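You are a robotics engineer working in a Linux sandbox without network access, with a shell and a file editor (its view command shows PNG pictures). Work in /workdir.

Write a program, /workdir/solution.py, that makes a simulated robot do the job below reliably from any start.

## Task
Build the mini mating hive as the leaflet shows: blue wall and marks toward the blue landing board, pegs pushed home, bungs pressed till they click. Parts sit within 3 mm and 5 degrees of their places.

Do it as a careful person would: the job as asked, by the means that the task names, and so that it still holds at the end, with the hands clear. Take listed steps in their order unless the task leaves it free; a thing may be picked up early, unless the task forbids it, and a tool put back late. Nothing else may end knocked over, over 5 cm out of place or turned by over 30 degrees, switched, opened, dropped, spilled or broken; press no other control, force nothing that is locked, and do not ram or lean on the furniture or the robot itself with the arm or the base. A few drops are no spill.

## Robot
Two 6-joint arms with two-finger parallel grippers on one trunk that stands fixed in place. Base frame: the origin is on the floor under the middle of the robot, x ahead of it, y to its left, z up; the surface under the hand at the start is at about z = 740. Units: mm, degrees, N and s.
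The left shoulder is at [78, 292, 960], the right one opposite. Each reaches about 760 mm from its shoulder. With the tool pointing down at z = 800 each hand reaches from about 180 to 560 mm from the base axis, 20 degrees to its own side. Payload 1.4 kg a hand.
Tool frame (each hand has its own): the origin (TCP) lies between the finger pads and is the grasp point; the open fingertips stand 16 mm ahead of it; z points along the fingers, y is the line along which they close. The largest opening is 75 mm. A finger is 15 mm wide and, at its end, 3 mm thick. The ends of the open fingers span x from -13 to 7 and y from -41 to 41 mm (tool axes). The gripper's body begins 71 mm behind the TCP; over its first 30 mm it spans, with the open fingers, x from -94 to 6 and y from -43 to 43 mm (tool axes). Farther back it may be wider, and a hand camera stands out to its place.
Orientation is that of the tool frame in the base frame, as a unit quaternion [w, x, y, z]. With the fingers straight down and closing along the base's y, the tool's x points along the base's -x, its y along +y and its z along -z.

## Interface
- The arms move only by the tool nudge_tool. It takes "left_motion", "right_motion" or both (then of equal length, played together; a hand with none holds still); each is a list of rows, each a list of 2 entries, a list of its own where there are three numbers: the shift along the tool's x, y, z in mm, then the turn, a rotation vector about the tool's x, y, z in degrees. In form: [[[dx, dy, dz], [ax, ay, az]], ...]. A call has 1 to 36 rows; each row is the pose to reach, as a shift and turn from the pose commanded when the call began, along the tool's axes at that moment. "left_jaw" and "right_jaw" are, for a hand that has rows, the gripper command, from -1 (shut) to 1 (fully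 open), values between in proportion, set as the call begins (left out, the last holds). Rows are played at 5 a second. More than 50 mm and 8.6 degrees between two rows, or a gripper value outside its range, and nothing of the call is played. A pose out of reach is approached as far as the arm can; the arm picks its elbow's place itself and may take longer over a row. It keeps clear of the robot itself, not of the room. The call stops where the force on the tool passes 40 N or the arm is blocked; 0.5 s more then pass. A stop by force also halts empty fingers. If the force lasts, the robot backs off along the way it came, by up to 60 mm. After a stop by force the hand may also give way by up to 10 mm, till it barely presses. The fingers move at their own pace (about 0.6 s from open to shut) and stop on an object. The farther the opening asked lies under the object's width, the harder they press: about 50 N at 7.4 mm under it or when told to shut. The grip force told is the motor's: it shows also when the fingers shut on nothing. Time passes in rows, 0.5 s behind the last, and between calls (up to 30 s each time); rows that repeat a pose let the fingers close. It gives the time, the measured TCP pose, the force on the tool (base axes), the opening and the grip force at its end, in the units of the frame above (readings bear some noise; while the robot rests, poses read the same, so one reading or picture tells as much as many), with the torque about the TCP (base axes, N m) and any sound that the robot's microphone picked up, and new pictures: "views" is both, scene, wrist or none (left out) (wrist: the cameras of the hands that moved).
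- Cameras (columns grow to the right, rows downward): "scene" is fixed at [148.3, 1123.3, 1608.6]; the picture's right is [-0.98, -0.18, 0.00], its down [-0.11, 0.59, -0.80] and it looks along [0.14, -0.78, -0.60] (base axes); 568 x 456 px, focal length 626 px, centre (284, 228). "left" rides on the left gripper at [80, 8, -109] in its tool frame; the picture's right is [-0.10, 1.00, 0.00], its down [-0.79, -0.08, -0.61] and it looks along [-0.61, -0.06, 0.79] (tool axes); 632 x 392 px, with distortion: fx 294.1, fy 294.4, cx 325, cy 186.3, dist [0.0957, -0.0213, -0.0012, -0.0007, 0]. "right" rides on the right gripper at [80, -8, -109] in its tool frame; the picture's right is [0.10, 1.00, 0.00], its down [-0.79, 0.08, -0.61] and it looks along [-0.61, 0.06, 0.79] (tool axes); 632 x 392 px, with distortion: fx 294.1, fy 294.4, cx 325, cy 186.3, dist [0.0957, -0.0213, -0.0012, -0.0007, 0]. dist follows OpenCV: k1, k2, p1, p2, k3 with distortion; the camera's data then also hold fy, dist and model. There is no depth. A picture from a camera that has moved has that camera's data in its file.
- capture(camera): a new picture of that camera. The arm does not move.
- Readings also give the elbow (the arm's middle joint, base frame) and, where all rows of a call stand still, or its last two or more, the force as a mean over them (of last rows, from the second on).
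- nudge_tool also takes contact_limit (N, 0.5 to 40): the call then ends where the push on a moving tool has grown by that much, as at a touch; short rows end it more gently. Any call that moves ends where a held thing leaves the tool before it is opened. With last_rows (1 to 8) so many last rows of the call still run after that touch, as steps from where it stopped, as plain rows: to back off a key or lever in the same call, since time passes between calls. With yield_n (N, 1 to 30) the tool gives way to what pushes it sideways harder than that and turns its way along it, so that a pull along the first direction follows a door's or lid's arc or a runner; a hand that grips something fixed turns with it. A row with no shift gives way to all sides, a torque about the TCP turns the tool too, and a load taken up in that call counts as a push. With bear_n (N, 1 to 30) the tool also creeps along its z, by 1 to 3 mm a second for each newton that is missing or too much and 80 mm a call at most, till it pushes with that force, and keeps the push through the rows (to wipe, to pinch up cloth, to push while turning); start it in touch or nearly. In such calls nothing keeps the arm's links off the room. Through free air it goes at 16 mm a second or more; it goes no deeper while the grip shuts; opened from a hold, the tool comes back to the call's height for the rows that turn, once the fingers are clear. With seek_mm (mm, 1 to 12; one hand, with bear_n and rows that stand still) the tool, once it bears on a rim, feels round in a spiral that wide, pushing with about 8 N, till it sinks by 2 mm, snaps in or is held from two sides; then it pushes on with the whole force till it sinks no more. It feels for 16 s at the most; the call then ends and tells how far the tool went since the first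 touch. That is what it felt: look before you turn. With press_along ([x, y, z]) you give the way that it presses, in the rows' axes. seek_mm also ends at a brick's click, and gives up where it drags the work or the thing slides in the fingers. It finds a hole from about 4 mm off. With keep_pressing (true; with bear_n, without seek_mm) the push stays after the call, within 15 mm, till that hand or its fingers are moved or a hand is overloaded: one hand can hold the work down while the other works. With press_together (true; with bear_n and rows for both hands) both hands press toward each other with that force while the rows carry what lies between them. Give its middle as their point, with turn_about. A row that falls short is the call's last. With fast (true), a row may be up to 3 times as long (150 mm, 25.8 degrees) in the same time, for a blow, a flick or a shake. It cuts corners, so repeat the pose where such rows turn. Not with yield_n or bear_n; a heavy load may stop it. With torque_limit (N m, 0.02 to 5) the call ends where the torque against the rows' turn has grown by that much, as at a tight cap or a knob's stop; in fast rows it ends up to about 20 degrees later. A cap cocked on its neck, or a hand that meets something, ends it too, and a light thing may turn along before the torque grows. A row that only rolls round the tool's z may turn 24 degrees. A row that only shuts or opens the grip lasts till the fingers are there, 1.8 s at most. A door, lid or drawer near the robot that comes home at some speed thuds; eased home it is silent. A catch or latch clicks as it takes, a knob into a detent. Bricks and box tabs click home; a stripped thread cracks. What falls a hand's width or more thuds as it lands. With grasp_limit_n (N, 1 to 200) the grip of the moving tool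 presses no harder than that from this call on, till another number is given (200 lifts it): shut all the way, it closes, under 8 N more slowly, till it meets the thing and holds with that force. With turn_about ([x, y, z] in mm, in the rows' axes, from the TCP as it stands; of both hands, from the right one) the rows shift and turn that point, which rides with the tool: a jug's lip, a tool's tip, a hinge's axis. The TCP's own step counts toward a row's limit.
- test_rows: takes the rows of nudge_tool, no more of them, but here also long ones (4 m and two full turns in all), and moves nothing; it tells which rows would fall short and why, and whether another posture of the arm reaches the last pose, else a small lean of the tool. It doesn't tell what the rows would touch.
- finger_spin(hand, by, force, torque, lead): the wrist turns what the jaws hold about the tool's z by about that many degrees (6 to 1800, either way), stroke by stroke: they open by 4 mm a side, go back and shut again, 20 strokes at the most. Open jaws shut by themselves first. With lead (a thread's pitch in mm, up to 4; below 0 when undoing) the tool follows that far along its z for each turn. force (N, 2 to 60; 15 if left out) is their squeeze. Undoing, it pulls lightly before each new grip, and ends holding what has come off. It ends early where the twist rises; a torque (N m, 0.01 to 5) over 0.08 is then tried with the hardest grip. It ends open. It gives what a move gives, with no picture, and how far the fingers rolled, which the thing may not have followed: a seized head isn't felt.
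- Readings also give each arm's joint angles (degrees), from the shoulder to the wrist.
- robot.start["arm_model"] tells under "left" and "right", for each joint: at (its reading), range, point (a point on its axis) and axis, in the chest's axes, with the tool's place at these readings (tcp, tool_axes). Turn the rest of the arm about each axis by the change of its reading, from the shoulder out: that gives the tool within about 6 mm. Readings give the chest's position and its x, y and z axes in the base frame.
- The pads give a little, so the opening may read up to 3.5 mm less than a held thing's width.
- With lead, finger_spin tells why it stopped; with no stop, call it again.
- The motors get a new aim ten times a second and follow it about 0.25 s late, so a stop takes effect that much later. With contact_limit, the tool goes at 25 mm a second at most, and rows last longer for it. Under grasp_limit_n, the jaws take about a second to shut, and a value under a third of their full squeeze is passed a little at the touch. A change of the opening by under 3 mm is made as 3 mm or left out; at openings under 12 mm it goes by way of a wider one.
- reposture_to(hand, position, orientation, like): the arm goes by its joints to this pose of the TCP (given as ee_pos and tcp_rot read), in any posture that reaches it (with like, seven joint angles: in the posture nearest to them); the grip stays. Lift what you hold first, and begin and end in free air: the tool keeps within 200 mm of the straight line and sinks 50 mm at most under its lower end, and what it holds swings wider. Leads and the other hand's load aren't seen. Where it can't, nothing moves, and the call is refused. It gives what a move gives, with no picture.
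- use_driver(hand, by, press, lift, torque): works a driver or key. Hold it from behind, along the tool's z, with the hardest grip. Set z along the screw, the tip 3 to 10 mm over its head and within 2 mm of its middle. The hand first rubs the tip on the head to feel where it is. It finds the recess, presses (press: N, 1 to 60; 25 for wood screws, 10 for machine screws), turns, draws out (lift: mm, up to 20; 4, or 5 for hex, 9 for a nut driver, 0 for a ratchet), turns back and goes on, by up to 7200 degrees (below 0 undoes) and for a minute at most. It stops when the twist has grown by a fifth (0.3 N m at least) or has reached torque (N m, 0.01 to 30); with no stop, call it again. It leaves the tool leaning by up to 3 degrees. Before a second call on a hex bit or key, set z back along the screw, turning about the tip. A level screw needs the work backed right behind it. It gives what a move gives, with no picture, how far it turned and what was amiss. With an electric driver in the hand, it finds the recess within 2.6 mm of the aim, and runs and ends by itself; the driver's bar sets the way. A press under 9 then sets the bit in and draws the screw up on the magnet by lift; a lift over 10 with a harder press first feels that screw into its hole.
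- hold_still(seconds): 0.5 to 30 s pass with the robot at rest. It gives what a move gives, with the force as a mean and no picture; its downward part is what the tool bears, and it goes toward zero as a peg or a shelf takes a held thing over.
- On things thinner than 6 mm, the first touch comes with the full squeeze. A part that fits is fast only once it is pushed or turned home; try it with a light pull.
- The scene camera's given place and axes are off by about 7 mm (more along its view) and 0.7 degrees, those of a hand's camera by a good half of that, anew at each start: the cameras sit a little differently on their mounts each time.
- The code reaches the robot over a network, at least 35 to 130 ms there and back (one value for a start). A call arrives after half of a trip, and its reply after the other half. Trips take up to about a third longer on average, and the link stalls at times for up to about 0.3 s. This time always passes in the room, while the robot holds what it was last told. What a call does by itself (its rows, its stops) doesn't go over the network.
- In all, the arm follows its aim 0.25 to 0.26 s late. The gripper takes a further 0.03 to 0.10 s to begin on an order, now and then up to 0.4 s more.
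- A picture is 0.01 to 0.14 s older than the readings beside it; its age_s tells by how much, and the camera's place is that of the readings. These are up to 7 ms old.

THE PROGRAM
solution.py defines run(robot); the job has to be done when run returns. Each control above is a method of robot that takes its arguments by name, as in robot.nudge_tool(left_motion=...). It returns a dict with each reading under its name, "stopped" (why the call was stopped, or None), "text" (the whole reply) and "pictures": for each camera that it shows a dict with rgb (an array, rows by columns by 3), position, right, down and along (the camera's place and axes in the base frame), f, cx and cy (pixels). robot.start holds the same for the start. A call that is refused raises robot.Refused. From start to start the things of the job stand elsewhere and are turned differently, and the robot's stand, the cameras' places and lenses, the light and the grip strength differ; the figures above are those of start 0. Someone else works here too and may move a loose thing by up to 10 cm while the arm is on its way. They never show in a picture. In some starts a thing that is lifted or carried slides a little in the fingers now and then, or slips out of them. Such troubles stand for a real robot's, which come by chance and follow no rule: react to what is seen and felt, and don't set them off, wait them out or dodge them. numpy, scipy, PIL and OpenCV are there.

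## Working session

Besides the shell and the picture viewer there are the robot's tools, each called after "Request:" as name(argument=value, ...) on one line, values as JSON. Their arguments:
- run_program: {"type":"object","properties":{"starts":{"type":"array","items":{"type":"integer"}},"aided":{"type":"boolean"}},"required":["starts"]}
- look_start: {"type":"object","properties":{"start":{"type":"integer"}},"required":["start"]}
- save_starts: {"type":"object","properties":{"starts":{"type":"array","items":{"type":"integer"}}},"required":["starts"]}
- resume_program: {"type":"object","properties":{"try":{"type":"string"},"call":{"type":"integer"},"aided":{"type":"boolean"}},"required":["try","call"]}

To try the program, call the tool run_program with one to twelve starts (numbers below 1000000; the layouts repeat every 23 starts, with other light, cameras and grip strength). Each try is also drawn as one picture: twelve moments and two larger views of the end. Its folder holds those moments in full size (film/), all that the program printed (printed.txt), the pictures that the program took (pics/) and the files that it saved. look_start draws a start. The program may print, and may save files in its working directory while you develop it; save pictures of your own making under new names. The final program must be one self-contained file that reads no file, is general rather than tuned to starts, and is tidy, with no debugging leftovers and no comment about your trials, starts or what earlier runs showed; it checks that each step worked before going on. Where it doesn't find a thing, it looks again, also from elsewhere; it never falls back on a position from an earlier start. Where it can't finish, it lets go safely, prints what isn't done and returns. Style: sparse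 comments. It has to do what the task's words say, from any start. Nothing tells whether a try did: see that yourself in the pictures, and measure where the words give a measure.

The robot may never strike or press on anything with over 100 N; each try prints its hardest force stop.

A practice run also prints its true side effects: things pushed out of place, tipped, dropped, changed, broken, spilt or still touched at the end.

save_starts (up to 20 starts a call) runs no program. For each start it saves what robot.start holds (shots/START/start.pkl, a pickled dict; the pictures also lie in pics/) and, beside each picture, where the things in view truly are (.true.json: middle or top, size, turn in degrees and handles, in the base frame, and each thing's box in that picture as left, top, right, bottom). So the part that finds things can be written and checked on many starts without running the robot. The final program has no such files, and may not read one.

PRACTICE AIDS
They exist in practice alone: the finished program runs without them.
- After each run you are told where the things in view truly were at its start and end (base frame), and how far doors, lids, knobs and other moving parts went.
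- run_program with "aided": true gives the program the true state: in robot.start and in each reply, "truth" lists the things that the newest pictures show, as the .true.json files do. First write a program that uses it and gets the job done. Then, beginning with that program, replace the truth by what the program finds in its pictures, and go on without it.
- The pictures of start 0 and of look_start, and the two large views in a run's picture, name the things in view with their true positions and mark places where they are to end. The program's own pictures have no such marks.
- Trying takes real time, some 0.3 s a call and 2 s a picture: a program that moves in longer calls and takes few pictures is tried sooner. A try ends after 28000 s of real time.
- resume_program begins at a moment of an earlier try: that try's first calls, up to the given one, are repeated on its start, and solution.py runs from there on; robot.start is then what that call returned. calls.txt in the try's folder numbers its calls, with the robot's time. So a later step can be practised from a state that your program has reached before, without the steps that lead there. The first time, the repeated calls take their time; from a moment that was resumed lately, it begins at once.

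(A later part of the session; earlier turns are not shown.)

```bash
cd /workdir; cat src/j_route.py src/k_fit.py
```

```text
# ---------------------------------------------------------------- choosing how a part gets to its seat

# pose: in the floor's frame; gates: distances from it at which the part can catch; slack: how far it may be off there, along and across the hive;
# hosts: the parts it fits into; shy, dip: how short and how tilted a snug part lands; way: the way out;
# drops: heights from which it slides home; hover: where it waits, if not on its way out; tilt: its dip across the hive while it is high up
Seat = collections.namedtuple("Seat", "name pose gates slack hosts shy dip way drops hover tilt",
                              defaults=((), (1.5, 1.5), (), (0, 0), (0, 0), UP, (0,), (), 0))
SIDES, ENDS = ("long wall",), ("blue wall", "green wall")
SEATS = [Seat("screen", pose([-24, 0, 10]), [5], (1, 1), shy=(2.5, 2.5), dip=(2.5, 3.5)),
         *[Seat("long wall", pose([0, y, 1]), [14], (1.5, .5), shy=(0, 1.5), dip=(0, 4)) for y in (60, -60)],
         Seat("blue wall", pose([-102.5, 0, 15], rz(-90)), [100, 50], (1.6, 1.3), SIDES),
         Seat("green wall", pose([102.5, 0, 15], rz(90)), [100, 50], (1.6, 1.3), SIDES),
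         Seat("partition", pose([54.5, 0, 15], rz(90)), [100, 50], (1.6, 1.3), SIDES),
         Seat("cup", pose([78.5, 0, 10], rz(90)), [128, 105, 5], (1.2, 1.1), hover=(0, 0, 150), tilt=-14),
         Seat("ladder", pose([78.5, 0, 13.5], rz(90)), [126, 95], (.9, 1.2), ("cup",)),
         *[Seat("frame", pose([x, 0, 38.5], rz(90)), [78, 13], (1.3, 1), SIDES) for x in NOTCHES],
         Seat("yellow slide", pose([-107.5, 0, 15], rz(-90)), [50], (.6, 2), ENDS[:1], drops=(0, 14, 28), hover=(-13, 0, 66)),
         Seat("white slide", pose([107.5, 0, 15], rz(90)), [50], (.6, 2), ENDS[1:], drops=(0, 14, 28), hover=(13, 0, 66)),
         Seat("cover", pose([0, 0, 115]), [23], (1, 1.5), ENDS, (1.8, 0), (-.6, 0)),
         Seat("lid", pose([0, 0, 118]), [20], (1, 1), ENDS, (1.8, 0), (-.6, 0)),
         *[Seat("peg", pose([105 * s, 0, 123], rz(90 + 90 * s)), [23.5], (1, 1.2), (end,), way=np.array([s, 0, 0])) for s, end in zip((-1, 1), ENDS)],
         *[Seat("bung", pose([x, y, 138]), [12], (1.1, 1.1), ("cover",)) for x, y in COLLARS]]
Grasp = collections.namedtuple("Grasp", "pose width lean", defaults=(0,))
Move = collections.namedtuple("Move", "cost grasp kind details", defaults=(np.inf, None, None, None))
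DETOUR = 6.


def cheapest(moves):
    return min([Move(), *moves], key=lambda move: move.cost)


def leaning(angle):
    """A far part is pinched with the hand leaning out; it swings square in the fingers once it is free."""
    return pose([0, 0, 10], rx(angle)) @ pose([0, 0, -10])


def draw(costs, count, replace=False):
    """Indices of cheap entries, with some dearer ones among them."""
    if replace:
        chance = np.exp(costs.min() - costs)
        return rng.choice(len(costs), count, p=chance / chance.sum())
    return np.argsort(costs + rng.uniform(0, 2, len(costs)))[:min(count, np.isfinite(costs).sum())]


def way_out(shape, T, way, obstacles):
    """The shift that takes a part at this pose clear of its surroundings."""
    shifts = np.arange(20, 160, 5.)[:, None] * way + 15 * UP * (1 - way[2])
    return shifts[np.argmax(clearance(placed(np.array([pose(shift) @ T for shift in shifts]), shape.blocks), obstacles, 12) > 11)]


def hover_shift(shape, base, seat, obstacles):
    return base[:3, :3] @ seat.hover if seat.hover else way_out(shape, base @ seat.pose, base[:3, :3] @ seat.way, obstacles)


@functools.lru_cache(None)
def meeting_poses(hand):
    Ts = np.tile(np.eye(4), (6000, 1, 1))
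    Ts[:, :3, 3] = rng.uniform([270, -200, 880], [460, 200, 1010], (len(Ts), 3))
    Ts[:, :3, :3] = Rotation.from_euler("ZYZ", rng.uniform([-130, 80, -180], [130, 180, 180], (len(Ts), 3)), degrees=True).as_matrix()
    return Ts[strain(hand.angles_for(Ts)) < 1.5]


class Planner:
    """Weighs three moves for a held part: to its seat, to the other hand, or down on the table for a new grasp."""

    def __init__(self, site, part, seat, unfilled):
        self.site, self.part, self.shape, floor = site, part, part.shape, site.floor.T
        self.poses, self.widths, self.costs = grasps_of(part.shape)
        planned = [placed(floor @ s.pose, site.named(s.name)[0].shape.blocks) for s in unfilled]
        self.obstacles = site.obstacles(part)
        self.at_seat = joined([self.obstacles] + planned[:[s is seat for s in unfilled].index(True)])
        self.at_end = joined([self.obstacles] + planned)
        self.endings = list(itertools.product(seat.drops, part.shape.turns))
        self.goals = np.array([floor @ pose(seat.way * drop) @ seat.pose @ turn for drop, turn in self.endings])
        home, tilt = floor @ seat.pose, floor[:3, :3] @ [-seat.tilt, 0, 0]
        self.out = way_between(home, pose(home[:3, 3] + hover_shift(part.shape, floor, seat, self.at_seat), rot(tilt) @ home[:3, :3]))
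        self.seating = {hand: self.costs + self.seat_costs(hand, self.poses, self.widths)[0] for hand in site.hands}

    def seat_costs(self, hand, poses, widths):
        costs, endings = hold_costs(hand, self.goals, poses, widths, self.out, self.at_seat, [drop / 14 for drop, _ in self.endings])
        slanting_press = (self.part.name == "bung") * (1 + poses[:, 2, 2])
        return costs + 6 * slanting_press, endings

    def pick_costs(self, hand, T, obstacles, lean=0, chosen=slice(None)):
        return hold_costs(hand, T @ self.shape.turns, self.poses[chosen] @ leaning(lean), self.widths[chosen] + abs(lean) / 4,
                          lifting(way_out(self.shape, T, UP, obstacles)[2]), obstacles)

    def first_move(self, aside=False):
        """The hand and the move that begins with the best grasp on the lying part."""
        best = Move()
        for lean in (0, 8, -8, 14, -14, 20, -20, 26, -26, 32, -32):
            extra = abs(lean) / 5 + 2 * bool(lean)
            if best.cost < extra + 3:
                break
            options = []
            for hand in self.site.hands:
                costs, turns = self.pick_costs(hand, self.part.T, self.obstacles, lean)
                options.append((hand, costs + extra, turns))
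            for kind in ("seat", "tip")[aside:]:
                for hand, costs, turns in options:
                    total = costs + (self.seating[hand] if kind == "seat" else self.costs + 6 * DETOUR)
                    move = Move(total.min(), total.argmin(), kind)
                    if kind == "tip" and best.cost > (costs + self.costs).min() + DETOUR + 2:
                        move = cheapest([move, self.detour(hand, self.poses, self.widths, costs + self.costs, aside)])
                    if move.cost < best.cost:
                        k = move.grasp
                        best = move._replace(grasp=Grasp(self.shape.turns[turns[k]] @ self.poses[k], self.widths[k], lean), details=hand)
        return best

    def next_move(self, hand, aside=False):
        """What a hand does best with the part as it now holds it."""
        poses, widths = inv(self.part.local)[None], np.array([hand.width])
        (cost,), (ending,) = self.seat_costs(hand, poses, widths)
        direct = Move(np.inf if aside else cost, 0, "seat", self.endings[ending])
        best = direct if direct.cost < DETOUR + 2 else cheapest([direct, self.detour(hand, poses, widths, np.zeros(1), aside)])
        return best if best.kind else self.tipping(hand)

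    def detour(self, hand, poses, widths, spent, aside):
        return cheapest([self.laying(hand, poses, widths, spent), Move() if aside else self.passing(hand, poses, widths, spent)])

    def passing(self, giver, poses, widths, spent):
        taker = self.site.other(giver)
        if not np.isfinite(spent.min() + self.seating[taker].min()):
            return Move()
        i, j, k = np.unique([draw(spent / 2, 2500, True), draw(self.seating[taker] / 2, 2500, True), rng.integers(len(self.shape.turns), size=2500)], axis=1)
        between, room = inv(poses[i]) @ self.shape.turns[k] @ self.poses[j], np.full(len(i), 8.)
        room[between[:, 2, 2] > .95 - .5 * (norm(between[:, :3, 3], axis=1) < 70)] = 0
        for width in np.unique(widths[i]):
            for giver_back, taker_back in ((0, 0), (0, 20), (20, 0), (0, HOVER), (HOVER, 0)):
                alive = np.flatnonzero((room > 2.5) & (widths[i] == width))
                room[alive] = np.minimum(room[alive], clearance(hand_boxes(between[alive] @ backed(taker_back), self.widths[j[alive]] + FINGER_PLAY),
                                                                hand_boxes(backed(giver_back), width + FINGER_PLAY), 20) - 5 * (giver_back + taker_back > 20))
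        pair_costs = np.where(room > 2.5, spent[i] + self.seating[taker][j] + 8 / np.maximum(room, 1) - 1, np.inf)
        pairs, Ts = draw(pair_costs, 50), meeting_poses(giver)
        over_hive = np.maximum(1.5 - norm(Ts[:, :2, 3] - self.site.floor.T[:2, 3], axis=1) / 150, 0)
        costs = strain(giver.angles_for(Ts)) + strain(giver.angles_for(Ts @ backed(HOVER))) / 3 + (Ts[:, 2, 3] - 880) / 150 + over_hive
        costs = costs + pair_costs[pairs, None] + reach_costs(taker, (Ts[:, None] @ between[pairs]), self.widths[j[pairs]], lifting(0)).T
        for n, m in zip(*np.unravel_index(draw(costs.ravel() * 4, 60), costs.shape)):
            p, T = pairs[n], Ts[m]
            giving = arm_boxes(giver, giver.angles_for(np.array([T, T @ backed(HOVER)])), widths[i[p]] + FINGER_PLAY)
            taking = arm_boxes(taker, taker.angles_for(np.array([T @ between[p] @ backed(d) for d in (0, HOVER)])), self.widths[j[p]] + FINGER_PLAY)
            load = placed((T @ inv(poses[i[p]]))[None], self.shape.blocks)
            links_only = [(boxes[0][0, -3:], boxes[1][0, -3:]) for boxes in (giving, taking)]
            if min(clearance(boxes, self.obstacles).min() for boxes in (giving, taking, load)) > 22 and min(
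                    clearance(taking, links_only[0]).min(), clearance(giving, links_only[1]).min(), clearance(load, joined(links_only))[0]) > 12:
                return Move(costs[n, m] + DETOUR - 1, i[p], "pass", (T, Grasp(self.shape.turns[k[p]] @ self.poses[j[p]], self.widths[j[p]])))
        return Move()

    def free_spots(self):
        """Places on the table with room for the part, each with a cost."""
        radius, outline = self.shape.radius, self.site.outline.astype(np.float32)
        spots = np.array([pose([x, y, 0]) for x in range(240, 541, 20) for y in range(-500, 501, 20)
                          if cv2.pointPolygonTest(outline, (x, y), True) > min(radius, 80) + 15])
        free = clearance(placed(spots, extent(0, 0, 0, 0, 880, TABLE_Z + 2)[None]), [part[self.at_end[0][:, 2, 3] > TABLE_Z - 20] for part in self.at_end], 150)
        merit, chosen = np.minimum(free - radius, 75) - norm(abs(spots[:, :2, 3]) - [330, 150], axis=1) / 8, []
        for k in np.argsort(-merit):
            if free[k] > min(radius, 50) + 12 and len(chosen) < 6 and all(norm(spots[k] - spots[c]) > 90 for c in chosen):
                chosen.append(k)
        return [(spots[k], (merit.max() - merit[k]) / 60) for k in chosen]

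    def tipping(self, hand):
        """The last resort: the part is set on the table as low as it can be held, and may tip over there."""
        moves, shape, local = [], self.shape, self.part.local
        for (spot, cost), yaw, pitch, roll in itertools.product(self.free_spots, range(-120, 121, 40), (0, 25, 50, 75), (-90, -45, 0, 45, 90)):
            T = pose(R=facing(yaw, pitch, roll)) @ local
            middle = apply(T, shape.weight_centre)
            height = middle[2] - apply(T, shape.vertices)[:, 2].min()
            T = spot @ pose((TABLE_Z + height) * UP - middle) @ T
            moves.append(Move(cost + height / 10, 0, "lay", T))
        tools, widths = np.reshape([move.details for move in moves], (-1, 4, 4)) @ inv(local), np.full(len(moves), hand.width)
        costs = reach_costs(hand, tools, widths, lifting(25))
        moves = [move._replace(cost=move.cost + cost) for move, cost in zip(moves, costs)]
        for move in sorted(moves, key=lambda move: move.cost)[:min(60, np.isfinite(costs).sum())]:
            roomy = clearance(placed((pose(10 * UP) @ move.details)[None], shape.blocks), self.obstacles)[0] > 5
            if roomy and crowding(hand, (move.details @ inv(local))[None], widths[:1], lifting(25), self.obstacles)[0] < np.inf:
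                return move
        return Move()

    def layings(self):
        """Poses on free parts of the table, and an estimate of the cost of going on from each."""
        shape = self.shape
        entries = [(spot @ pose(R=rz(yaw)) @ rest, 15 / tip + cost)
                   for spot, cost in self.free_spots for rest, tip in shape.rests if tip > 13 for yaw in np.arange(0, 360, 30) + rng.uniform(0, 30)]
        Ts, costs = np.reshape([T for T, _ in entries], (-1, 4, 4)), np.array([cost for _, cost in entries])
        roomy = clearance(placed(pose(10 * UP) @ Ts, shape.blocks), self.at_end) > 8
        Ts, costs, onward = Ts[roomy], costs[roomy], np.full(roomy.sum(), 3 * DETOUR)
        for hand, turn in itertools.product(self.site.hands, shape.turns[::max(len(shape.turns) // 2, 1)]):
            k = draw(self.seating[hand], 70)
            onward = np.minimum(onward, (reach_costs(hand, (Ts @ turn)[:, None] @ self.poses[k], self.widths[k], lifting(25)) + self.seating[hand][k]).min(1, initial=np.inf))
        return Ts, costs, onward

    def laying(self, hand, poses, widths, spent):
        (Ts, costs, onward), chosen, moves = self.layings, draw(spent, 50), []
        if not len(chosen) or not len(Ts):
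            return Move()
        table = reach_costs(hand, Ts[:, None] @ poses[chosen], widths[chosen], lifting(25)) + spent[chosen] + costs[:, None]
        n, k = np.unravel_index(draw(3 * (table + onward[:, None]).ravel(), 400), table.shape)
        here = table[n, k]
        k = chosen[k]
        here += crowding(hand, Ts[n] @ poses[k], widths[k], lifting(25), self.obstacles)
        order = draw(3 * (here + onward[n]), 400)
        for m in order[np.sort(np.unique(n[order], return_index=True)[1])][:10]:
            if here[m] + onward[n[m]] + DETOUR + .5 < cheapest(moves).cost:
                later = 3 * DETOUR
                for next_hand in self.site.hands:
                    some = draw(self.seating[next_hand], 150)
                    later = min(later, (self.pick_costs(next_hand, Ts[n[m]], self.at_end, 0, some)[0] + self.seating[next_hand][some]).min(initial=np.inf))
                moves.append(Move(here[m] + later + DETOUR, k[m], "lay", Ts[n[m]]))
        return cheapest(moves)

# ---------------------------------------------------------------- fitting a held part

PRELOAD = 2.2


class Fitting:
    """Leads a held part to a seat on a base. A place is an offset from the seat in the base's axes; a dip lowers the +x and +y sides."""

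    def __init__(self, site, hand, base, seat):
        self.site, self.hand, self.part, self.base, self.seat, self.eyes = site, hand, hand.load, base, seat, [hand]
        corners = self.part.shape.vertices
        heights = apply(seat.pose, corners)[:, 2]
        self.foot = corners[heights < heights.min() + 4.5]
        self.middle = (self.foot.min(0) + self.foot.max(0)) / 2

    def goal(self, place=np.zeros(3), dip=(0, 0)):
        pivot = pose(apply(self.seat.pose, self.middle))
        return self.base.T @ pose(place + self.site.host_offset(self.seat)) @ pivot @ pose(R=rot([-dip[1], dip[0], 0])) @ inv(pivot) @ self.seat.pose

    def tool(self, *where):
        return self.goal(*where) @ inv(self.part.local)

    def places(self, points, T=None):
        return (apply(self.part.T if T is None else T, points) - apply(self.goal(), points)) @ self.base.T[:3, :3]

    def level(self):
        return self.places(self.foot)[:, 2].max()

    def contact(self):
        """The lowest point of the foot, in the tool's frame."""
        return apply(self.part.local, np.average(self.foot, 0, np.exp(-self.foot @ self.part.T[2, :3])))

    def report(self, word):  #dev
        say("   " + word, round(self.level(), 1), self.places(self.middle).round(1), rotvec(self.base.T[:3, :3].T @ self.part.T[:3, :3] @ self.seat.pose[:3, :3].T).round(1), "F", self.hand.reply[self.hand.name + "_wrist_force"], "floor", self.site.floor.T[:2, 3].round(1))  #dev

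    def come_down(self, place, dip, points, beyond):
        """Lines the part up just above a place. Gives the postures in which the shoulder alone takes it there and beyond."""
        hand = self.hand
        place = place - self.places(self.foot, self.goal(dip=dip))[:, 2].min() * UP
        hand.glide(self.tool(place + STANDOFF * UP, dip), free=self.level() > max(self.seat.gates, default=0) + 9 and place[2] >= max(self.seat.gates, default=0))
        for _ in range(3):
            self.site.check_load(hand, self.eyes)
            self.report("line")  #dev
            before = hand.link
            step = hand.aim(apply(self.part.local, points), apply(self.goal(place, dip), points), self.base.T[:3, :3].T,
                            np.r_[self.seat.slack, 1.5], hand.angles_for(self.tool(place, dip)), beyond)
            if abs(hand.link - before).max() < .15:
                break
        return hand.link + np.outer([.3, .65, 1, 1], step)

    def land(self, place, dip, points):
        self.hand.drive(self.come_down(place, dip, points, 5))
        for _ in range(3):
            self.report("land")  #dev
            if self.places(self.foot)[:, 2].min() < place[2] + .6:
                break
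            self.hand.bear(self.contact(), -PRELOAD * UP)

    def sweep(self, way, end, caught=-np.inf):
        """Slides the landed part along a way until it is at the end, is held up or has dropped in."""
        pull, direction = .6, self.base.T[:3, :3] @ way
        for _ in range(8):
            before = self.places(self.middle) @ way
            if before > end or self.level() < caught or pull > 2.2:
                break
            self.hand.bear(self.contact(), pull * direction - PRELOAD * UP, 3 * direction)
            self.report(f"sweep {way[:2]} {pull:.1f}")  #dev
            pull += .5 * (self.places(self.middle) @ way < before + 1.2)

    def sweep_signs(self):
        """The ways to sweep along and across the hive, easiest first: the wrist should lift the part rather than dig it in."""
        hand, seat, mouth = self.hand, self.seat, max(self.seat.gates, default=0) * UP
        q = hand.angles_for(self.tool(mouth))
        easy = [hand.rises(q, apply(self.part.local, self.middle), way) for way in self.base.T[:3, :2].T] if np.isfinite(q).all() else 1
        options = np.array(list(itertools.product((1, -1), repeat=2)))
        tools = np.array([[self.tool(mouth + lift * UP, signs * seat.dip) for lift in (0, 15)] for signs in options])
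        costs = strain(hand.angles_for(tools)).max(1) + (options != easy) @ np.where(seat.shy, .4, .001)
        best = options[costs.argmin()]
        return best, -best if costs[(options == -best).all(1)][0] < np.inf else best

    def enter(self, gate):
        """Passes a gate: straight, or by landing short of the opening and sliding across it."""
        hand, seat, choices = self.hand, self.seat, self.sweep_signs()
        points, tilt = self.foot if gate == seat.gates[0] else self.part.shape.vertices, np.array([0, seat.tilt * (gate > 50)])
        deep = max(gate - 7, -2) - np.ptp(self.places(self.foot, self.goal(dip=tilt))[:, 2]) / 2
        for attempt in range(6):
            shy = np.array(seat.shy) if any(seat.shy) else 2.5 * (np.argsort(np.argsort(seat.slack)) == attempt % 3 - 1)
            signs = choices[attempt // 3]
            if shy.any():
                self.land(np.r_[-signs * shy, gate], signs * seat.dip + tilt, points)
                for axis in np.flatnonzero(shy):
                    self.sweep(signs[axis] * np.eye(3)[axis], 2, gate - 3)
                hand.glide(self.tool(np.r_[1.5 * signs * (shy > 0), deep], tilt), free=False)
            else:
                arc = self.come_down(gate * UP, tilt, points, 1.5)
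                hand.drive(np.vstack([arc, hand.line(arc[-1], self.tool(deep * UP, tilt))]))
            self.report(f"ENTER {self.part.name} {gate} try {attempt} {'ok' if self.level() < gate - 2.5 else 'no'}")  #dev
            if self.level() < gate - 2.5:
                return
            hand.glide(pose(3 * UP) @ hand.T, free=False)
        raise Trouble(f"the {self.part.name} does not go in")

    def follow_wall(self):
        """Sets a slide's lower edge against its wall, which then leads it into the guides."""
        hand, (gate,), outward = self.hand, self.seat.gates, unit(np.multiply(self.seat.hover, [1, 1, 0]))
        for _ in range(4):
            for _ in range(3):
                hand.glide(self.tool((gate + 8) * UP - 2.5 * outward, 1.5 * outward[:2]), free=False)
                self.site.check_load(hand, self.eyes)
                self.report("wall")  #dev
                place = self.places(self.middle)
                if place @ outward < .3 and abs(place[1]) < 2:
                    break
            hand.glide(self.tool((gate - 12) * UP - 2 * outward, 1.5 * outward[:2]), free=False)
            self.site.check_load(hand, self.eyes)
            inside = self.level() < gate - 4 and self.places(self.middle) @ outward < 3
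            self.report(f"ENTER {self.part.name} {'ok' if inside else 'no'}")  #dev
            if inside:
                return
            hand.glide(pose((gate + 8 - self.level()) * UP) @ hand.T, free=False)
        raise Trouble(f"the {self.part.name} does not go in")

    def lower(self, stop):
        hand, point = self.hand, apply(self.part.local, self.middle)
        for depth in (1.5, 5)[:1 + bool(self.seat.gates)]:
            if self.level() > stop + 1:
                hand.glide(self.tool((stop - depth) * UP), free=False)
                self.report("lowered")  #dev
        if self.seat.name == "bung":
            return hand.click_home(point)
        for force in (4, 8):
            if self.seat.gates and self.level() > stop + 1.5:
                hand.bear(point, -force * UP)
                self.report(f"pressed {force}")  #dev
        if self.seat.gates and self.level() > stop + 3.5:
            raise Trouble(f"the {self.part.name} is stuck")

    def slide_in(self):
        """Lands a peg's tip just before its hole and slides it in as far as it goes easily."""
        inward, (gate,) = -self.seat.way, self.seat.gates
        try:
            for _ in range(4):
                self.land(-(gate + 2) * inward, 2 * inward, self.foot)
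                self.sweep(inward, 4 - gate)
                for short in (11, 4):
                    if self.places(self.middle) @ inward > 2 - gate:
                        self.hand.glide(self.tool(-short * inward - UP), free=False)
                        self.report("slid")  #dev
                self.report(f"ENTER peg {'ok' if self.places(self.middle) @ inward > 9 - gate else 'no'}")  #dev
                if self.places(self.middle) @ inward > 9 - gate:
                    return
                self.hand.glide(self.tool(-(gate + 3) * inward + .5 * UP), free=False)
        except Trouble:
            self.hand.glide(self.tool(-(gate + 3) * inward + .5 * UP), free=False)
            raise
        raise Trouble("the peg does not go in")

    def run(self, stop=0.):
        site, hand, part, base, seat = self.site, self.hand, self.part, self.base, self.seat
        hover = pose(hover_shift(part.shape, base.T, seat, site.obstacles(part))) @ self.goal(dip=self.sweep_signs()[0] * seat.dip + [0, seat.tilt])
        site.travel(hand, hover @ inv(part.local))
        say("   q", hand.name, hand.link.round())  #dev
        part.shake(2)
        if seat.gates:
            base.shake(2)
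            first, halfway, last = (self.goal(height * seat.way, (0, seat.tilt * height / seat.gates[0])) for height in (seat.gates[0] + 3, seat.gates[0] / 2, stop))
            self.eyes = site.post_watcher(hand, part, np.array([first, hover, halfway, last]))
        site.check_load(hand, self.eyes)
        if not seat.way[2]:
            self.slide_in()
        elif "slide" in seat.name:
            self.follow_wall()
        else:
            for gate in seat.gates:
                self.enter(gate)
        if seat.way[2]:
            self.lower(stop)
        left_at = self.goal() if seat.way[2] else part.T
        hand.carry(None)
        part.reset(left_at, [1.2, 1.2, 1 + stop / 4, 1, 1, 1.5], base if seat.gates else None)
        site.release(hand, hand.width)
        base.shake(bool(seat.gates))
        if not site.confirm(part, self.eyes) > 0:
            raise Mislaid(part)
```

```bash
cd /workdir; cat src/l_job.py src/z_log.py src/t14.py
```

```text
# ---------------------------------------------------------------- the job

class Builder(Site):
    def __init__(self, robot):
        super().__init__(robot)
        self.unfilled, self.seated = list(SEATS), {}

    def holder(self, part):
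        return next((hand for hand in self.hands if hand.load is part), None)

    def confirm(self, part, eyes):
        share = self.look(eyes, *[base for base in self.bases if base is part.parent], part)[part]
        if share < part.least:
            raise Mislaid(part)
        return share

    def roomy_opening(self, hand, T, width):
        """How wide the fingers can open round something, at a pose and on the way from it."""
        other, Ts = self.other(hand), np.array([T @ backed(distance) for distance in (0, 15, 30, HOVER)] * 2)
        obstacles = joined([self.obstacles(), other.boxes(other.q)])
        for play in (22, 17, 13):
            if clearance(hand_boxes(Ts, np.repeat([width + play, width + 1.7 * play], 4)), obstacles).min() > .3:
                return min(width + play, 75)
        return width + FINGER_PLAY

    def reach(self, hand, aim, opening, part, eyes):
        """Brings the fingers to a part; aim gives the tool's pose as the part is now thought to lie."""
        def miss(distance):
            return untwist(inv(aim() @ backed(distance)) @ hand.T)

        self.travel(hand, aim() @ backed(HOVER), opening, hand.angles_for(np.array([aim(), pose(60 * UP) @ aim()])))
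        (self.floor if part.parent is self.floor else part).shake(1)
        self.confirm(part, eyes)
        for attempt in range(3):
            hand.glide(aim() @ backed(31), free=not attempt)
            part.shake(.3 + attempt)
            self.confirm(part, eyes)
            for _ in range(2):
                if norm(miss(31)[:2]) > 2.2:
                    hand.glide(aim() @ backed(31))
            for _ in range(3):
                hand.glide(aim())
                off = miss(0)
                say("   at grasp", off.round(1), opening)  #dev
                if norm(off[:3]) < 1.7 and norm(off[3:]) < 1.5 or off[2] < -5:
                    break
            if norm(off[:3]) < 3.5:
                return
        hand.glide(aim() @ backed(HOVER), free=False)
        raise Mislaid(part)

    def grasp(self, hand, part, grasp):
        """Closes a hand on a part that lies somewhere or is held by the other hand."""
        def aim():
            return part.T @ grasp.pose @ leaning(grasp.lean)

        giver = self.holder(part)
        self.reach(hand, aim, self.roomy_opening(hand, aim(), grasp.width + abs(grasp.lean) / 4), part, [hand, giver] if giver else [hand])
        hand.set_jaw(0, grasp_limit_n=7 if grasp.lean else 200)
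        say("   width", hand.opening, grasp.width, hand.reply[hand.name + "_gripper_force"])  #dev
        if hand.empty or not -4.5 < hand.opening - grasp.width < 3.5 + abs(grasp.lean) / 3:
            self.release(hand, max(grasp.width, hand.opening))
            raise Mislaid(part)
        if giver:
            giver.carry(None)
        hand.carry(part, grasp.width)
        in_tool = untwist(inv(aim()) @ hand.T) * [1, 0, 1, 0, 1, 0]
        part.reset(hand.T @ inv(grasp.pose @ twist(in_tool)), [.8, .3, .8, .8, 1.2, .6], hand, hand.T)
        if giver:
            self.release(giver, giver.width)

    def release(self, hand, width):
        hand.relax()
        hand.set_jaw(self.roomy_opening(hand, hand.T, width), grasp_limit_n=200)
        hand.glide(hand.T @ backed(HOVER))

    def pick(self, hand, part, grasp):
        out, rack = way_out(part.shape, part.T, UP, self.obstacles(part)), part.parent
        self.grasp(hand, part, grasp)
        hand.glide(pose(out) @ hand.T, free=False)
        if grasp.lean:
            hand.set_jaw(0, grasp_limit_n=200)
            say("   width", hand.opening)  #dev
        if rack:
            rack.shake(1.5)
        part.loosen(SLIP * 2 + [0, 0, 0, abs(grasp.lean) / 8, 0, 0], hand.T)
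        self.check_load(hand, [hand])

    def check_load(self, hand, eyes):
        """Looks how the part sits in the fingers, and whether the hive is still in its place."""
        part = hand.load
        part.shake(.5)
        shares = self.look(eyes, self.floor, part)
        say("   in hand", untwist(part.local).round(1))  #dev
        if hand.empty:
            raise Mislaid(part)
        if shares[self.floor] < self.floor.least - .1:
            raise Mislaid(self.floor)
        if shares[part] < part.least:
            self.review_load(hand)

    def review_load(self, hand):
        """Looks from the side for a part that has shifted in the fingers."""
        part, last = hand.load, hand.load.T
        views = self.photograph(hand) + self.look_round(part, 0, 0)
        slips = [hand.T @ pose([0, 0, z], ry(a)) @ part.local for a in range(-40, 41, 8) for z in (0, 7)]
        before = self.world.snapshot()
        found = self.search(part, views, around=apply(last, part.shape.centre), likely=slips)
        if found and clearance(placed(part.T[None], part.shape.blocks), hand_boxes(hand.T, hand.opening))[0] < 3:
            part.attach(hand)
            part.least = FAINT if max(difference(part.shape, last, part.T)) < 3 else LIKELY
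            say("  slipped by", np.round(difference(part.shape, last, part.T), 1))  #dev
        else:
            self.world.restore(before)
            part.shake(3)
        self.certainty[part] = 1

    def post_watcher(self, hand, part, poses):
        """Takes the other hand to where it sees the part at the first of these poses and is clear of all of them."""
        other, tools = self.other(hand), poses @ inv(part.local)
        q = hand.angles_for(np.concatenate([tools, tools @ backed(HOVER)]))
        boxes = hand.boxes(np.vstack([q[np.isfinite(q).all(1)], hand.q]))
        scenery = [(part.shape, poses[0]), (hand.shape, tools[0])] + self.scenery(part)
        _, T = self.lookout([other], scenery, [(tools[0] @ hand.mount())[:3, 3]], [(boxes[0].reshape(-1, 4, 4), boxes[1].reshape(-1, 3))])
        if T is None:
            self.park(other)
            return [hand]
        self.travel(other, T)
        return [other, hand]

    def seat_frame(self, seat):
        return self.floor.T @ pose(self.host_offset(seat)) @ seat.pose

    def best_hand(self, part, seat, poses, width):
        """The hand, and which of these tool poses at a seat it takes most easily."""
        costs = np.array([hold_costs(hand, self.seat_frame(seat)[None], poses, np.full(len(poses), width), lifting(0), self.obstacles(part))[0] + 3 * poses[:, 2, 2]
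                          for hand in self.hands])
        if not np.isfinite(costs.min()):
            raise Trouble(f"the {part.name} cannot be reached")
        return self.hands[costs.min(1).argmin()], poses[costs.min(0).argmin()]

    def pinch_home(self, peg, seat):
        """Pushes a peg home by squeezing its head toward the tongue that it goes through."""
        width = 5 - apply(inv(self.seat_frame(seat)) @ peg.T, peg.shape.vertices)[:, 0].min()
        poses = np.array([pose([5 - width / 2, 0, 7.3 + 6 * abs(np.sin(tilt * RAD))], rz(turn) @ ry(tilt) @ DOWN) @ backed(16)
                          for turn in (90, -90) for tilt in range(-45, 46, 15)])
        hand, chosen = self.best_hand(peg, seat, poses, width)
        self.reach(hand, lambda: self.seat_frame(seat) @ chosen, width + 13, peg, [hand])
        hand.set_jaw(0, grasp_limit_n=200)
        hand.set_jaw(0)
        span = hand.opening
        say("   pinched", round(width, 1), span)  #dev
        peg.reset(self.seat_frame(seat) @ pose([min(20 - span, 0), 0, 0]), [1, 1, 1, 1, 1, 1.5], self.floor)
        self.release(hand, span)
        self.confirm(peg, [hand])
        if not 17.5 < span < 21.3:
            raise Trouble("the peg is not home")

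    def press_home(self, bung, seat):
        """Presses on a bung with shut fingers."""
        top = apply(inv(self.seat_frame(seat)) @ bung.T, bung.shape.vertices)[:, 2].max()
        poses = np.array([pose((top + 1) * UP, rz(turn) @ ry(tilt) @ DOWN) @ backed(16) for turn in range(0, 360, 30) for tilt in (-15, 0, 15)])
        hand, chosen = self.best_hand(bung, seat, poses, 0)
        self.reach(hand, lambda: self.seat_frame(seat) @ chosen, 0, bung, [hand])
        hand.click_home([0, 0, 16])
        hand.relax()
        hand.glide(hand.T @ backed(HOVER))
        bung.shake(2)
        self.confirm(bung, [hand])

    def host_offset(self, seat):
        """How far the parts that a seat fits into stand off their own places, at its mouth."""
        mouth = seat.pose[:3, 3] + max(seat.gates, default=0) * seat.way
        shifts = [apply(part.local @ inv(home), mouth) - mouth for part, home in self.seated.items() if part.name in seat.hosts]
        return np.mean(shifts, 0) * [1, 1, 0] if shifts else np.zeros(3)

    def is_at(self, part, seat, allowance=0.):
        """Whether a part is at its seat; with an allowance, whether it has got that close on its way in."""
        off = difference(part.shape, seat.pose, inv(self.floor.T) @ part.T, seat.way, allowance)
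        if off[0] < 30: say(" deviation", np.round(off, 1), untwist(inv(self.floor.T @ seat.pose) @ part.T).round(1), allowance)  #dev
        return np.less(off, (4.5, 14) if allowance else (2.5, 4)).all()

    def secure(self, part, seat):
        """Tells whether a part is home. A peg or a bung that is part way in is pushed home first."""
        if part.name == "peg" and self.is_at(part, seat, 17):
            self.pinch_home(part, seat)
            return True
        if part.name == "bung":
            if not self.clicked() and self.is_at(part, seat, 9):
                self.press_home(part, seat)
                if not self.clicked():
                    raise Trouble("the bung does not click")
            return self.clicked() and self.is_at(part, seat, 3)
        return self.is_at(part, seat)

    def clicked(self):
        return any(hand.clicked for hand in self.hands)

    def advance(self, part, seat, aside=False):
        """Takes a part one stage toward its seat, or out of the way."""
        planner, hand = Planner(self, part, seat, self.unfilled), self.holder(part)
        if not hand:
            move = planner.first_move(aside)
            if not move.kind:
                raise Trouble(f"the {part.name} cannot be grasped")
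            hand = move.details
            say(" pick", part.name, hand.name, move.kind, round(move.cost, 1), "lean", move.grasp.lean, "w", move.grasp.width, untwist(move.grasp.pose).round())  #dev
            self.pick(hand, part, move.grasp)
        move = planner.next_move(hand, aside)
        say(" move", part.name, hand.name, move.kind, round(move.cost, 1))  #dev
        if move.kind == "seat":
            drop, turn = move.details
            Fitting(self, hand, self.floor, seat._replace(pose=seat.pose @ turn)).run(drop)
        elif move.kind == "lay":
            Fitting(self, hand, self.room, Seat("table", move.details)).run()
        elif move.kind == "pass":
            self.travel(hand, move.details[0])
            self.grasp(self.other(hand), part, move.details[1])
        else:
            raise Trouble(f"there is no place for the {part.name}")

    def recover(self, trouble):
        """Lifts what is still held clear, and looks for what has gone astray."""
        say(" TROUBLE", repr(trouble))  #dev
        lost = [trouble.part] if isinstance(trouble, Mislaid) else []
        for hand, part in [(hand, hand.load) for hand in self.hands if hand.load]:
            hand.set_jaw(0, grasp_limit_n=200)
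            if hand.empty:
                hand.carry(None)
                falls = np.array([pose(-height * UP) @ part.T for height in range(0, 400, 5)])
                part.reset(falls[np.argmax(clearance(placed(falls, part.shape.blocks), self.obstacles(part)) < 0)], LOOSE)
                self.certainty[part], lost = 0, [body for body in lost if body is not part]
                say(" DROPPED", part.name)  #dev
            else:
                hand.glide(pose(way_out(part.shape, part.T, UP, self.obstacles(part))) @ hand.T, free=False)
        for body in lost:
            if self.holder(body):
                self.review_load(self.holder(body))
            else:
                self.certainty[body] = 0

    def refresh(self, body):
        if self.certainty[body] < (.78 if body in self.small_parts else .68) and not self.holder(body):
            self.certainty[body] = 0
            self.find(body)
            if self.certainty[body] < .6:
                self.find(body)
            self.certainty[body] = 1

    def persist(self, part, done, stage):
        """Repeats a stage with a part until it is done, getting over what goes wrong on the way."""
        trouble = reason = None
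        for _ in range(12):
            try:
                if trouble:
                    self.recover(trouble)
                trouble = None
                self.refresh(self.floor)
                self.refresh(part)
                if not self.holder(part) and done():
                    return
                stage()
            except Trouble as new:
                trouble = reason = new
        raise Trouble(f"{reason or 'it does not stay in its place'}")

    def lies_on_something(self, part):
        others = [placed(body.T, body.shape.blocks) for body in self.parts + [self.floor] if body is not part and body.known]
        return clearance(placed(part.T[None], part.shape.blocks), joined(others))[0] < 4

    def gets_hemmed_in(self, part, seat):
        planner = Planner(self, part, seat, self.unfilled)
        now, later = (min(planner.pick_costs(hand, part.T, obstacles)[0].min() for hand in self.hands) for obstacles in (planner.obstacles, planner.at_seat))
        return later > now + 3

    def clear_site(self):
        """Moves small parts that lie on the hive's floor or on other parts, or that the walls would put out of reach."""
        for part in self.small_parts[::-1]:
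            seat, lay = next(s for s in SEATS if s.name == part.name), part.T
            if self.lies_on_something(part) or self.gets_hemmed_in(part, seat):
                say("aside", part.name)  #dev
                try:
                    self.persist(part, lambda: gap(lay, part.T)[0] > 25 and not self.lies_on_something(part), lambda: self.advance(part, seat, True))
                except Trouble:
                    if self.holder(part):
                        raise

    def fill(self, seat):
        """Of like parts it takes the nearest one."""
        part = min((part for part in self.named(seat.name) if part not in self.seated), key=lambda part: norm(part.T[:2, 3]))
        for hand in self.hands:
            hand.clicked = False
        self.persist(part, lambda: self.secure(part, seat), lambda: self.advance(part, seat))
        part.attach(self.floor)
        self.seated[part] = nearest_turn(part.shape, seat.pose, part.local)
        self.unfilled.pop(0)

    def stand_clear(self):
        """Lays down what is still held and takes the hands away."""
        for hand in self.hands:
            part = hand.load
            if part:
                with contextlib.suppress(Trouble):
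                    seat = next(s for s in self.unfilled if s.name == part.name)
                    self.persist(part, lambda: True, lambda: self.advance(part, seat, True))
        for hand in self.hands * 2:
            with contextlib.suppress(Trouble):
                self.park(hand)

import pickle, time, os, traceback
DEV = dict(n=0, t=0., file=None, cpu=time.process_time())


def say(*a):
    if DEV["file"] is None:
        DEV["file"] = open(DEV.get("path", "dev.txt"), "w")
    print(f"{DEV['n']:4d} {DEV['t']:5.0f}", *a, file=DEV["file"], flush=True)


def short(b):
    return "".join(w[:3] for w in b.name.split()[:1]) + (b.name[-4] if "rack" in b.name else "") + str(b.world.bodies.index(b) - 6 if b.name in ("long wall", "frame", "peg", "bung") else "")


class Logged:
    def __init__(self, robot, first=0):
        self.robot, self.file, self.start = robot, open("log.pk", "wb"), robot.start
        DEV["n"] = first
        self.note("start", {}, robot.start)

    def note(self, name, kw, o):
        o = dict(o)
        o["pictures"] = {k: {a: b for a, b in p.items() if a != "rgb"} for k, p in o.get("pictures", {}).items()}
        o.update(n=DEV["n"], call=name, kw=kw)
        DEV["t"] = o.get("t", DEV["t"])
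        text = o.get("text", "")
        extra = [l for l in text.split("\n") if l and not l.startswith(("t: ", "stops so far", "left_", "right_", "chest ", "left joints", "right joints"))]
        if o.get("stopped") or extra and name != "start":
            say("   !!", o.get("stopped"), str(extra)[:300])
        pickle.dump(o, self.file)
        self.file.flush()

    def __getattr__(self, name):
        f = getattr(self.robot, name)
        if name == "Refused":
            return f

        def call(*a, **kw):
            if DEV["t"] > globals().get("CAP", 1e9): raise Cap
            o = f(*a, **kw)
            DEV["n"] += 1
            self.note(name, kw, o)
            return o
        return call


def state_of(B):
    things = B.hands + B.world.bodies
    ix = lambda x: None if x is None else things.index(x)
    return dict(P=B.world.P, n=DEV["n"], outline=B.outline, certainty={ix(k): v for k, v in B.certainty.items()}, unfilled=len(B.unfilled),
                seated={ix(k): v for k, v in B.seated.items()}, samples=[B.samples.get(h) for h in B.hands],
                bodies=[(ix(b.parent), b.local, b.known) for b in B.world.bodies],
                hands=[{**{k: v for k, v in h.__dict__.items() if k not in ("world", "robot", "load", "reply", "cached")}, "load": ix(h.load)} for h in B.hands])


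def checkpoint(B):
    pickle.dump({**state_of(B), "samples": [v and v.__dict__ for v in state_of(B)["samples"]]}, open(f"cp{DEV['n']}.pk", "wb"))
    say("CHECKPOINT", len(SEATS) - len(B.unfilled), "cpu", round(time.process_time() - DEV["cpu"]), "rss", __import__("resource").getrusage(0).ru_maxrss // 1024)


def load_state(B, s):
    things = B.hands + B.world.bodies
    at = lambda k: None if k is None else things[k]
    B.world.P, B.outline = s["P"], s["outline"]
    B.room.shape = room_shape(B.outline)
    B.certainty = {at(k): v for k, v in s["certainty"].items()}
    B.unfilled, B.seated = list(SEATS[len(SEATS) - s["unfilled"]:]), {at(k): v for k, v in s["seated"].items()}
    for b, (p, T, known) in zip(B.world.bodies, s["bodies"]):
        b.parent, b.local, b.known = at(p), T, known
    for h, d, v in zip(B.hands, s["hands"], s["samples"]):
        h.__dict__.update({**d, "load": at(d["load"]), "cached": None})
        B.samples[h] = View.__new__(View)
        B.samples[h].__dict__.update(v)
    DEV["n"] = s["n"]


def resume(B):
    import glob
    q = np.r_[B.hands[0].q, B.hands[1].q]
    best = min(((abs(np.r_[s["hands"][0]["q"], s["hands"][1]["q"]] - q).max(), -int(f.split("/")[-2][:3]), f) for f in glob.glob("/workdir/runs/0[12][0-9]*/cp*.pk") + glob.glob("/workdir/runs/0[3-9]*/cp*.pk") + glob.glob("/workdir/runs/1*/cp*.pk")
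                if int(f.split("/")[-2][:3]) >= 19 for s in [pickle.load(open(f, "rb"))]))
    load_state(B, pickle.load(open(best[2], "rb")))
    say("resumed", best)

SKIP, CAP = (), 1750
class Cap(Exception): pass
def dev_build(B, failed):
    if len(B.unfilled) == len(SEATS):
        try: B.clear_site()
        except Trouble as e: say("FAIL clear", e); B.stand_clear()
        checkpoint(B)
    while B.unfilled:
        seat = B.unfilled[0]
        if seat.name in SKIP:
            B.unfilled.pop(0); continue
        try:
            B.fill(seat); say("DONE", seat.name); checkpoint(B)
        except Trouble as e:
            say("FAIL", seat.name, e); failed.append(seat.name)
            if "wall" in seat.name or len(failed) > 2: return
            B.stand_clear()
            if any(h.load for h in B.hands): return
            B.unfilled.pop(0)
    B.stand_clear()
def run(robot):
    B = Builder(Logged(robot)); failed = []
    recover, count = B.recover, collections.Counter()
    def limited(trouble):
        count[len(B.unfilled)] += 1
        if count[len(B.unfilled)] > 5:
            say(" TROUBLE", repr(trouble)); count[len(B.unfilled)] = 0; raise GiveUp
        recover(trouble)
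    class GiveUp(Exception): pass
    persist = B.persist
    def persist2(*a):
        try: persist(*a)
        except GiveUp: raise Trouble("gave up")
    B.recover, B.persist = limited, persist2
    try:
        if robot.start["t"] > 5: resume(B)
        else: B.survey(); checkpoint(B)
        dev_build(B, failed)
    except Exception as e:
        say(traceback.format_exc()); print(repr(e))
    print("seated", len(B.seated), "failed", failed, "cpu", round(time.process_time()))
```

```bash
cd /workdir; cat dv.py sm.py; python3 sm.py 023; ls runs | tail -30
```

```text
import sys,re
run,a,b=sys.argv[1],int(sys.argv[2]),int(sys.argv[3]);keep=sys.argv[4:] 
for l in open(f'runs/{run}/dev.txt'):
    w=l.split()
    if len(w)>2 and w[0].isdigit() and a<=int(w[0])<=b:
        if w[2]=='see':
            k=[x for x in w[4:] if any(x.startswith(p) for p in keep)]
            if k:print(w[0],'see',w[3],*k)
        elif w[2]=='aim' and 'aim' not in keep or w[2]=='!!' and '!!' not in keep:pass
        else:
            s=' '.join([w[0]]+w[2:]).replace('[ ','[').replace(' ]',']')
            s=re.sub(r'-?\d\.\d+e[+-]\d+',lambda m:f'{float(m.group()):.1f}',s)
            if 'F' not in keep:s=re.sub(r' F \[[^\]]*\]','',s)
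            if 'floor' not in keep:s=re.sub(r' floor \[.*','',s)
            print(s[:170])
# sm.py RUNGLOB : one compact line of events per run
import sys,glob,re,itertools
for d in sorted(sum([glob.glob('runs/'+a+'*') for a in sys.argv[1:]],[])):
    out=[]
    for l in open(d+'/dev.txt'):
        w=l.split()
        if len(w)<3 or not w[0].isdigit():
            if 'Error' in l:out.append('**'+l.strip()[:80])
            continue
        n,t=w[:2];w=w[2:]
        if w[0]=='aside':out.append('ASIDE')
        if w[0]=='pick':i=w.index('lean');out.append(f"{w[1][:3]}{n}:{w[i-3][0].upper()}{float(w[i-1]):.0f}"+(f"/{w[i+1]}" if w[i+1]!='0' else ''))
        if w[0]=='move' and w[-2]!='seat':out.append('>'+w[-2])
        if w[0]=='ENTER':out.append('+' if 'ok' in w else '-')
        if w[0]=='pressed':out.append('p')
        if w[0]=='find':out.append('find')
        if w[0]=='pinched':out.append('pinch'+w[2])
        if w[0]=='!!' and not ('None [\'stops so far' in l):out.append('!'+('click' if 'click' in l else 'thud' if 'thud' in l else w[1]))
        if w[0]=='deviation':
            a=[float(x) for x in re.findall(r'[\d.]+',l.split('[')[1])]
            if 1.5<a[0]<40 or (a[1]>2 and a[0]<40):out.append(f'dev{a[0]}/{a[1]}')
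        if w[0]=='TROUBLE':out.append('T'+n+'('+('mis' if 'Mislaid' in l else l.split("('")[-1].split('("')[-1][4:-3][-24:])+')')
        if w[0]=='FAIL':out.append('**FAIL')
    s=' '.join(k+(f'x{n}' if n>1 else '') for k,g in itertools.groupby(out) for n in [len(list(g))])
    print(d[5:],t+'s',s.replace(' +','+').replace(' -','-').replace(' >','>'))
023_start0 1751s ASIDE peg42:L21/26>lay ASIDE bun58:L8>lay scr74:L1+ lon106:L1+ lon138:L1+ blu163:L1+x2 gre189:L2+x2 par215:L1+x2 cup241:R2+x3 lad270:R2+x2 px2 T299(mis) find fra309:R3>pass+x2 fra343:R2+x2 fra369:R2+x2 fra405:R5/8+x2 yel439:L3+ whi460:L10>pass+ cov492:L2+ lid521:L1-x4 T581(mis) find-x6 T656(lid does not go in)-x6 T726(lid does not go in)-x6 T792(lid does not go in)>lay T802(mis) find lid813:R1-+ peg855:R10>pass
023_start1 1750s ASIDE bun42:R35/-26 T52(mis) find bun60:R34/-26 !stopped T71(mis) find ASIDE bun83:R36>lay scr100:L1+ lon128:L1+ lon157:L1+ blu187:L1+x2 gre211:L1+x2 par238:L1+x2 cup264:R8>pass+x3 lad301:R3+x2 px2 fra330:L7/-8+x2 fra359:R5>pass+x2 fra395:R4>pass T406(mis)>pass+x2 fra440:R3+x2 yel468:L3+ dev1.9/0.3 whi489:R4+ cov510:L2-+ lid553:L0 T568(mis) find-x6 T644(lid does not go in)+ peg664:L7/8+ pinch19.8 peg704:R9>lay peg720:L2+ pinch19.5 bun756:L10>pass-x6 T823(bung does not go in)-
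023_start10 1173s ASIDE bun42:L8>lay ASIDE bun66:L9>lay scr84:L1-+ lon130:L1+ lon171:L1+ blu196:L1+x2 gre220:L3+x2 par246:L1+x2 cup268:R3+x2-x5+ find lad350:R2+x2 px2 dev4.0/6.5 lad381:R17/14 T384(mis) find fra394:R2 !stopped T403( is now the measured one) find T449(frame was not found) find T497(frame was not found) find T505(frame cannot be grasped)x3 **FAIL T507(frame cannot be grasped)x6 **FAIL T507(frame cannot be grasped)x6 **FAIL
023_start11 229s ASIDE bun42:L9>lay scr57:R1+ lon89:L7/8 T98(se is out of reach) T99(se is out of reach) T100(se is out of reach) T101(se is out of reach) T102(se is out of reach) T103(se is out of reach) **FAIL
023_start2 399s ASIDE peg42:R29/-8>lay ASIDE bun61:L9>lay ASIDE find whi85:R35/-32 T98(mis) find whi107:R26>lay scr123:L1+ lon152:L5/8>None T166( place for the long wall) T167(se is out of reach) T168(se is out of reach) T169(se is out of reach) T170(se is out of reach) T171(se is out of reach) **FAIL
023_start3 1754s ASIDE bun42:R25>lay ASIDE whi57:R30/-8 !stopped T75( is now the measured one) whi75:R31/14 T78(mis) find whi88:R30/-8>lay ASIDE yel116:R12>lay scr131:L1+ lon162:L1+ lon191:L1+ blu220:L1+x2 gre244:L1+-+ par275:L1+x2 cup299:R5+x2-x6 T382(cup does not go in)+x3 lad408:R2+x2 px2 T435(mis) find dev2.3/0.1 fra445:R3+x2 p fra472:R2+x2 fra495:R1+x2 fra520:R1+x2 yel546:R4+ whi571:R13>pass+ cov606:L2+ lid634:L0-x3+ peg684:L9/20+ pinch20.0 peg727:L9>lay peg743:L2>lay peg758:L2>lay peg773:L2>lay peg789:L2>lay peg804:L2>lay peg820:L2>lay peg835:L2>lay peg850:L2>lay peg865:L2>lay peg880:L2>lay
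023_start4 1752s ASIDE bun42:R25>lay scr58:L1 T60(mis) find scr69:L1+ lon98:L5/8+ lon134:L4/-8+ blu160:L1+x2 gre184:L8/-14 T214(mis) find gre223:L8>pass+x2 par262:L1 T264(mis) find par272:L1+x2 cup299:R2+x3 lad330:R2+x2 px2 fra357:R3-+x2 fra395:R2+x2 fra423:R2+x2 fra452:R1+x2 yel480:L2+ whi503:R2+ cov524:L2+ px2 lid556:L1 T576(mis) find-x5+ peg665:L3 !Nonex3 T682(mis) find peg691:L3+ pinch19.5 peg727:R2+ pinch19.5 bun765:L1-x6 T823(bung does not go in)-x4+ px3 !None p bun881:R9>pass !None
023_start5 1755s ASIDE peg42:R10>lay scr57:L2+ lon86:L6/8+ lon114:L2+ blu146:L1+x2 gre170:L8>pass+x2 par203:L1+x2 cup228:R6/8+x2-x2+ lad285:R2+x2 px2 T314(mis) findx2 dev2.3/0.2 fra375:R2+x2 fra398:R2+x2 fra422:R2+x2 fra444:R1+x2 yel474:R14/-8 !Nonex2>pass+ whi511:L9>pass+ cov547:R2+ lid576:L1-x3+ px2 peg642:L2+ pinch19.5 peg681:R1+ pinch19.5 bun719:L2 !None-+ px3 !None p bun759:R2-x6 T819(bung does not go in)-x6 T866(bung does not go in)-+ px3 !None p
023_start6 1751s ASIDE find bun51:L36>lay ASIDE bun67:L8>lay scr83:L1+ lon114:L1+ lon145:L5/8+ blu178:L1+x2 gre202:L1+x2 par229:L1+x2 cup251:R6/-8+x2-+ find lad303:R2+x2 px2 dev2.3/0.7 fra330:R3-+x2 p fra370:R3+x2 fra398:R2+x2 fra422:R2+x2 yel448:R9>pass+ whi479:R2+ cov502:L2+ lid526:L0-x6 T599(lid does not go in)-+ peg623:R13/-8>pass+ pinch19.9 peg675:L11 T677(mis) find peg685:L19/-20>lay peg702:R2+ pinch19.6 bun740:L5-x2+ px2 dev0.4/5.5 px7 !stopped T800( is now the measured one) dev0.5/5.6 px4 !None p dev2.5/4.7 bun814:L2-x4
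023_start7 1751s ASIDE bun42:R9>lay scr57:L1+ lon89:L7/14+ lon117:L9/20+ blu185:L1 T213(mis) find blu223:L1+x2 gre252:L4+x2 par277:L6/-8+x2 find cup311:R10/26+x2-x4+ findx2 lad405:R2+x2 px2 dev2.0/0.6 fra432:R3+x2 px2 fra461:R2+x2 fra487:R2-+x2 fra520:R3+x2 yel555:L4+ whi576:R3+ cov598:L2-+ px2 lid643:L2 T654(mis) find-x6 T829(lid does not go in)-x2
023_start8 1751s ASIDE bun42:L37/-32 T52(mis) find bun61:L34/-20 !stopped T71( is now the measured one) find bun82:L36/-32 T92(mis) find bun100:L36/-26 T111(mis) find bun120:L34/-20 T131(mis) find bun140:L37/-26 T149(mis) ASIDE bun149:L10 !stopped T159(mis) find bun168:L12 T180(mis) find bun188:R13 T198(mis) find bun207:R18/14 !stopped T220(mis) find bun230:R13 T240(mis) find bun249:R13>lay scr266:L1+ lon301:L13/-8>pass+ p lon345:L6/14+ blu373:L1+x2 gre399:L2+x2 par425:L1+x2 cup453:R9>pass+-+x2 find lad521:R2+x2 p dev3.0/2.4 lad553:R3+x2 px2 dev2.4/0.8 fra586:R5+x2 fra614:R4+x2 fra639:R3+x2 fra665:R2+x2 yel693:L4+ whi714:R2+ cov735:L2+ px2 lid764:L1-
023_start9 730s ASIDE peg42:L9>lay ASIDE bun58:R8>lay ASIDE bun75:R25>lay ASIDE whi91:R29>lay ASIDE yel107:L37>None T116(ace for the yellow slide)>None T118(ace for the yellow slide)>None T120(ace for the yellow slide)>None T122(ace for the yellow slide)>None T124(ace for the yellow slide)>None T126(ace for the yellow slide) **FAIL>None T126(ace for the yellow slide)>None T128(ace for the yellow slide)>None T130(ace for the yellow slide)>None T132(ace for the yellow slide) T133(se is out of reach) T134(se is out of reach) scr136:L1 T151(mis) find scr174:L1 T190(mis) find scr213:L1 T228(mis) find scr249:L1 T265(mis) find scr286:L1 T303(mis) find scr324:L1 T339(mis) **FAIL>None T339(ace for the yellow slide)>None T341(ace for the yellow slide)>None T343(ace for the yellow slide)>None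 T345(ace for the yellow slide)>None T347(ace for the yellow slide)>None T349(ace for the yellow slide)
016_start3
016_start5
017_start10
017_start3
017_start5
018_start3
019_start0
019_start14
020_start0
021_start14
022_start0
022_start14
022_start2
022_start3
022_start4
022_start5
022_start6
022_start9
023_start0
023_start1
023_start10
023_start11
023_start2
023_start3
023_start4
023_start5
023_start6
023_start7
023_start8
023_start9
```

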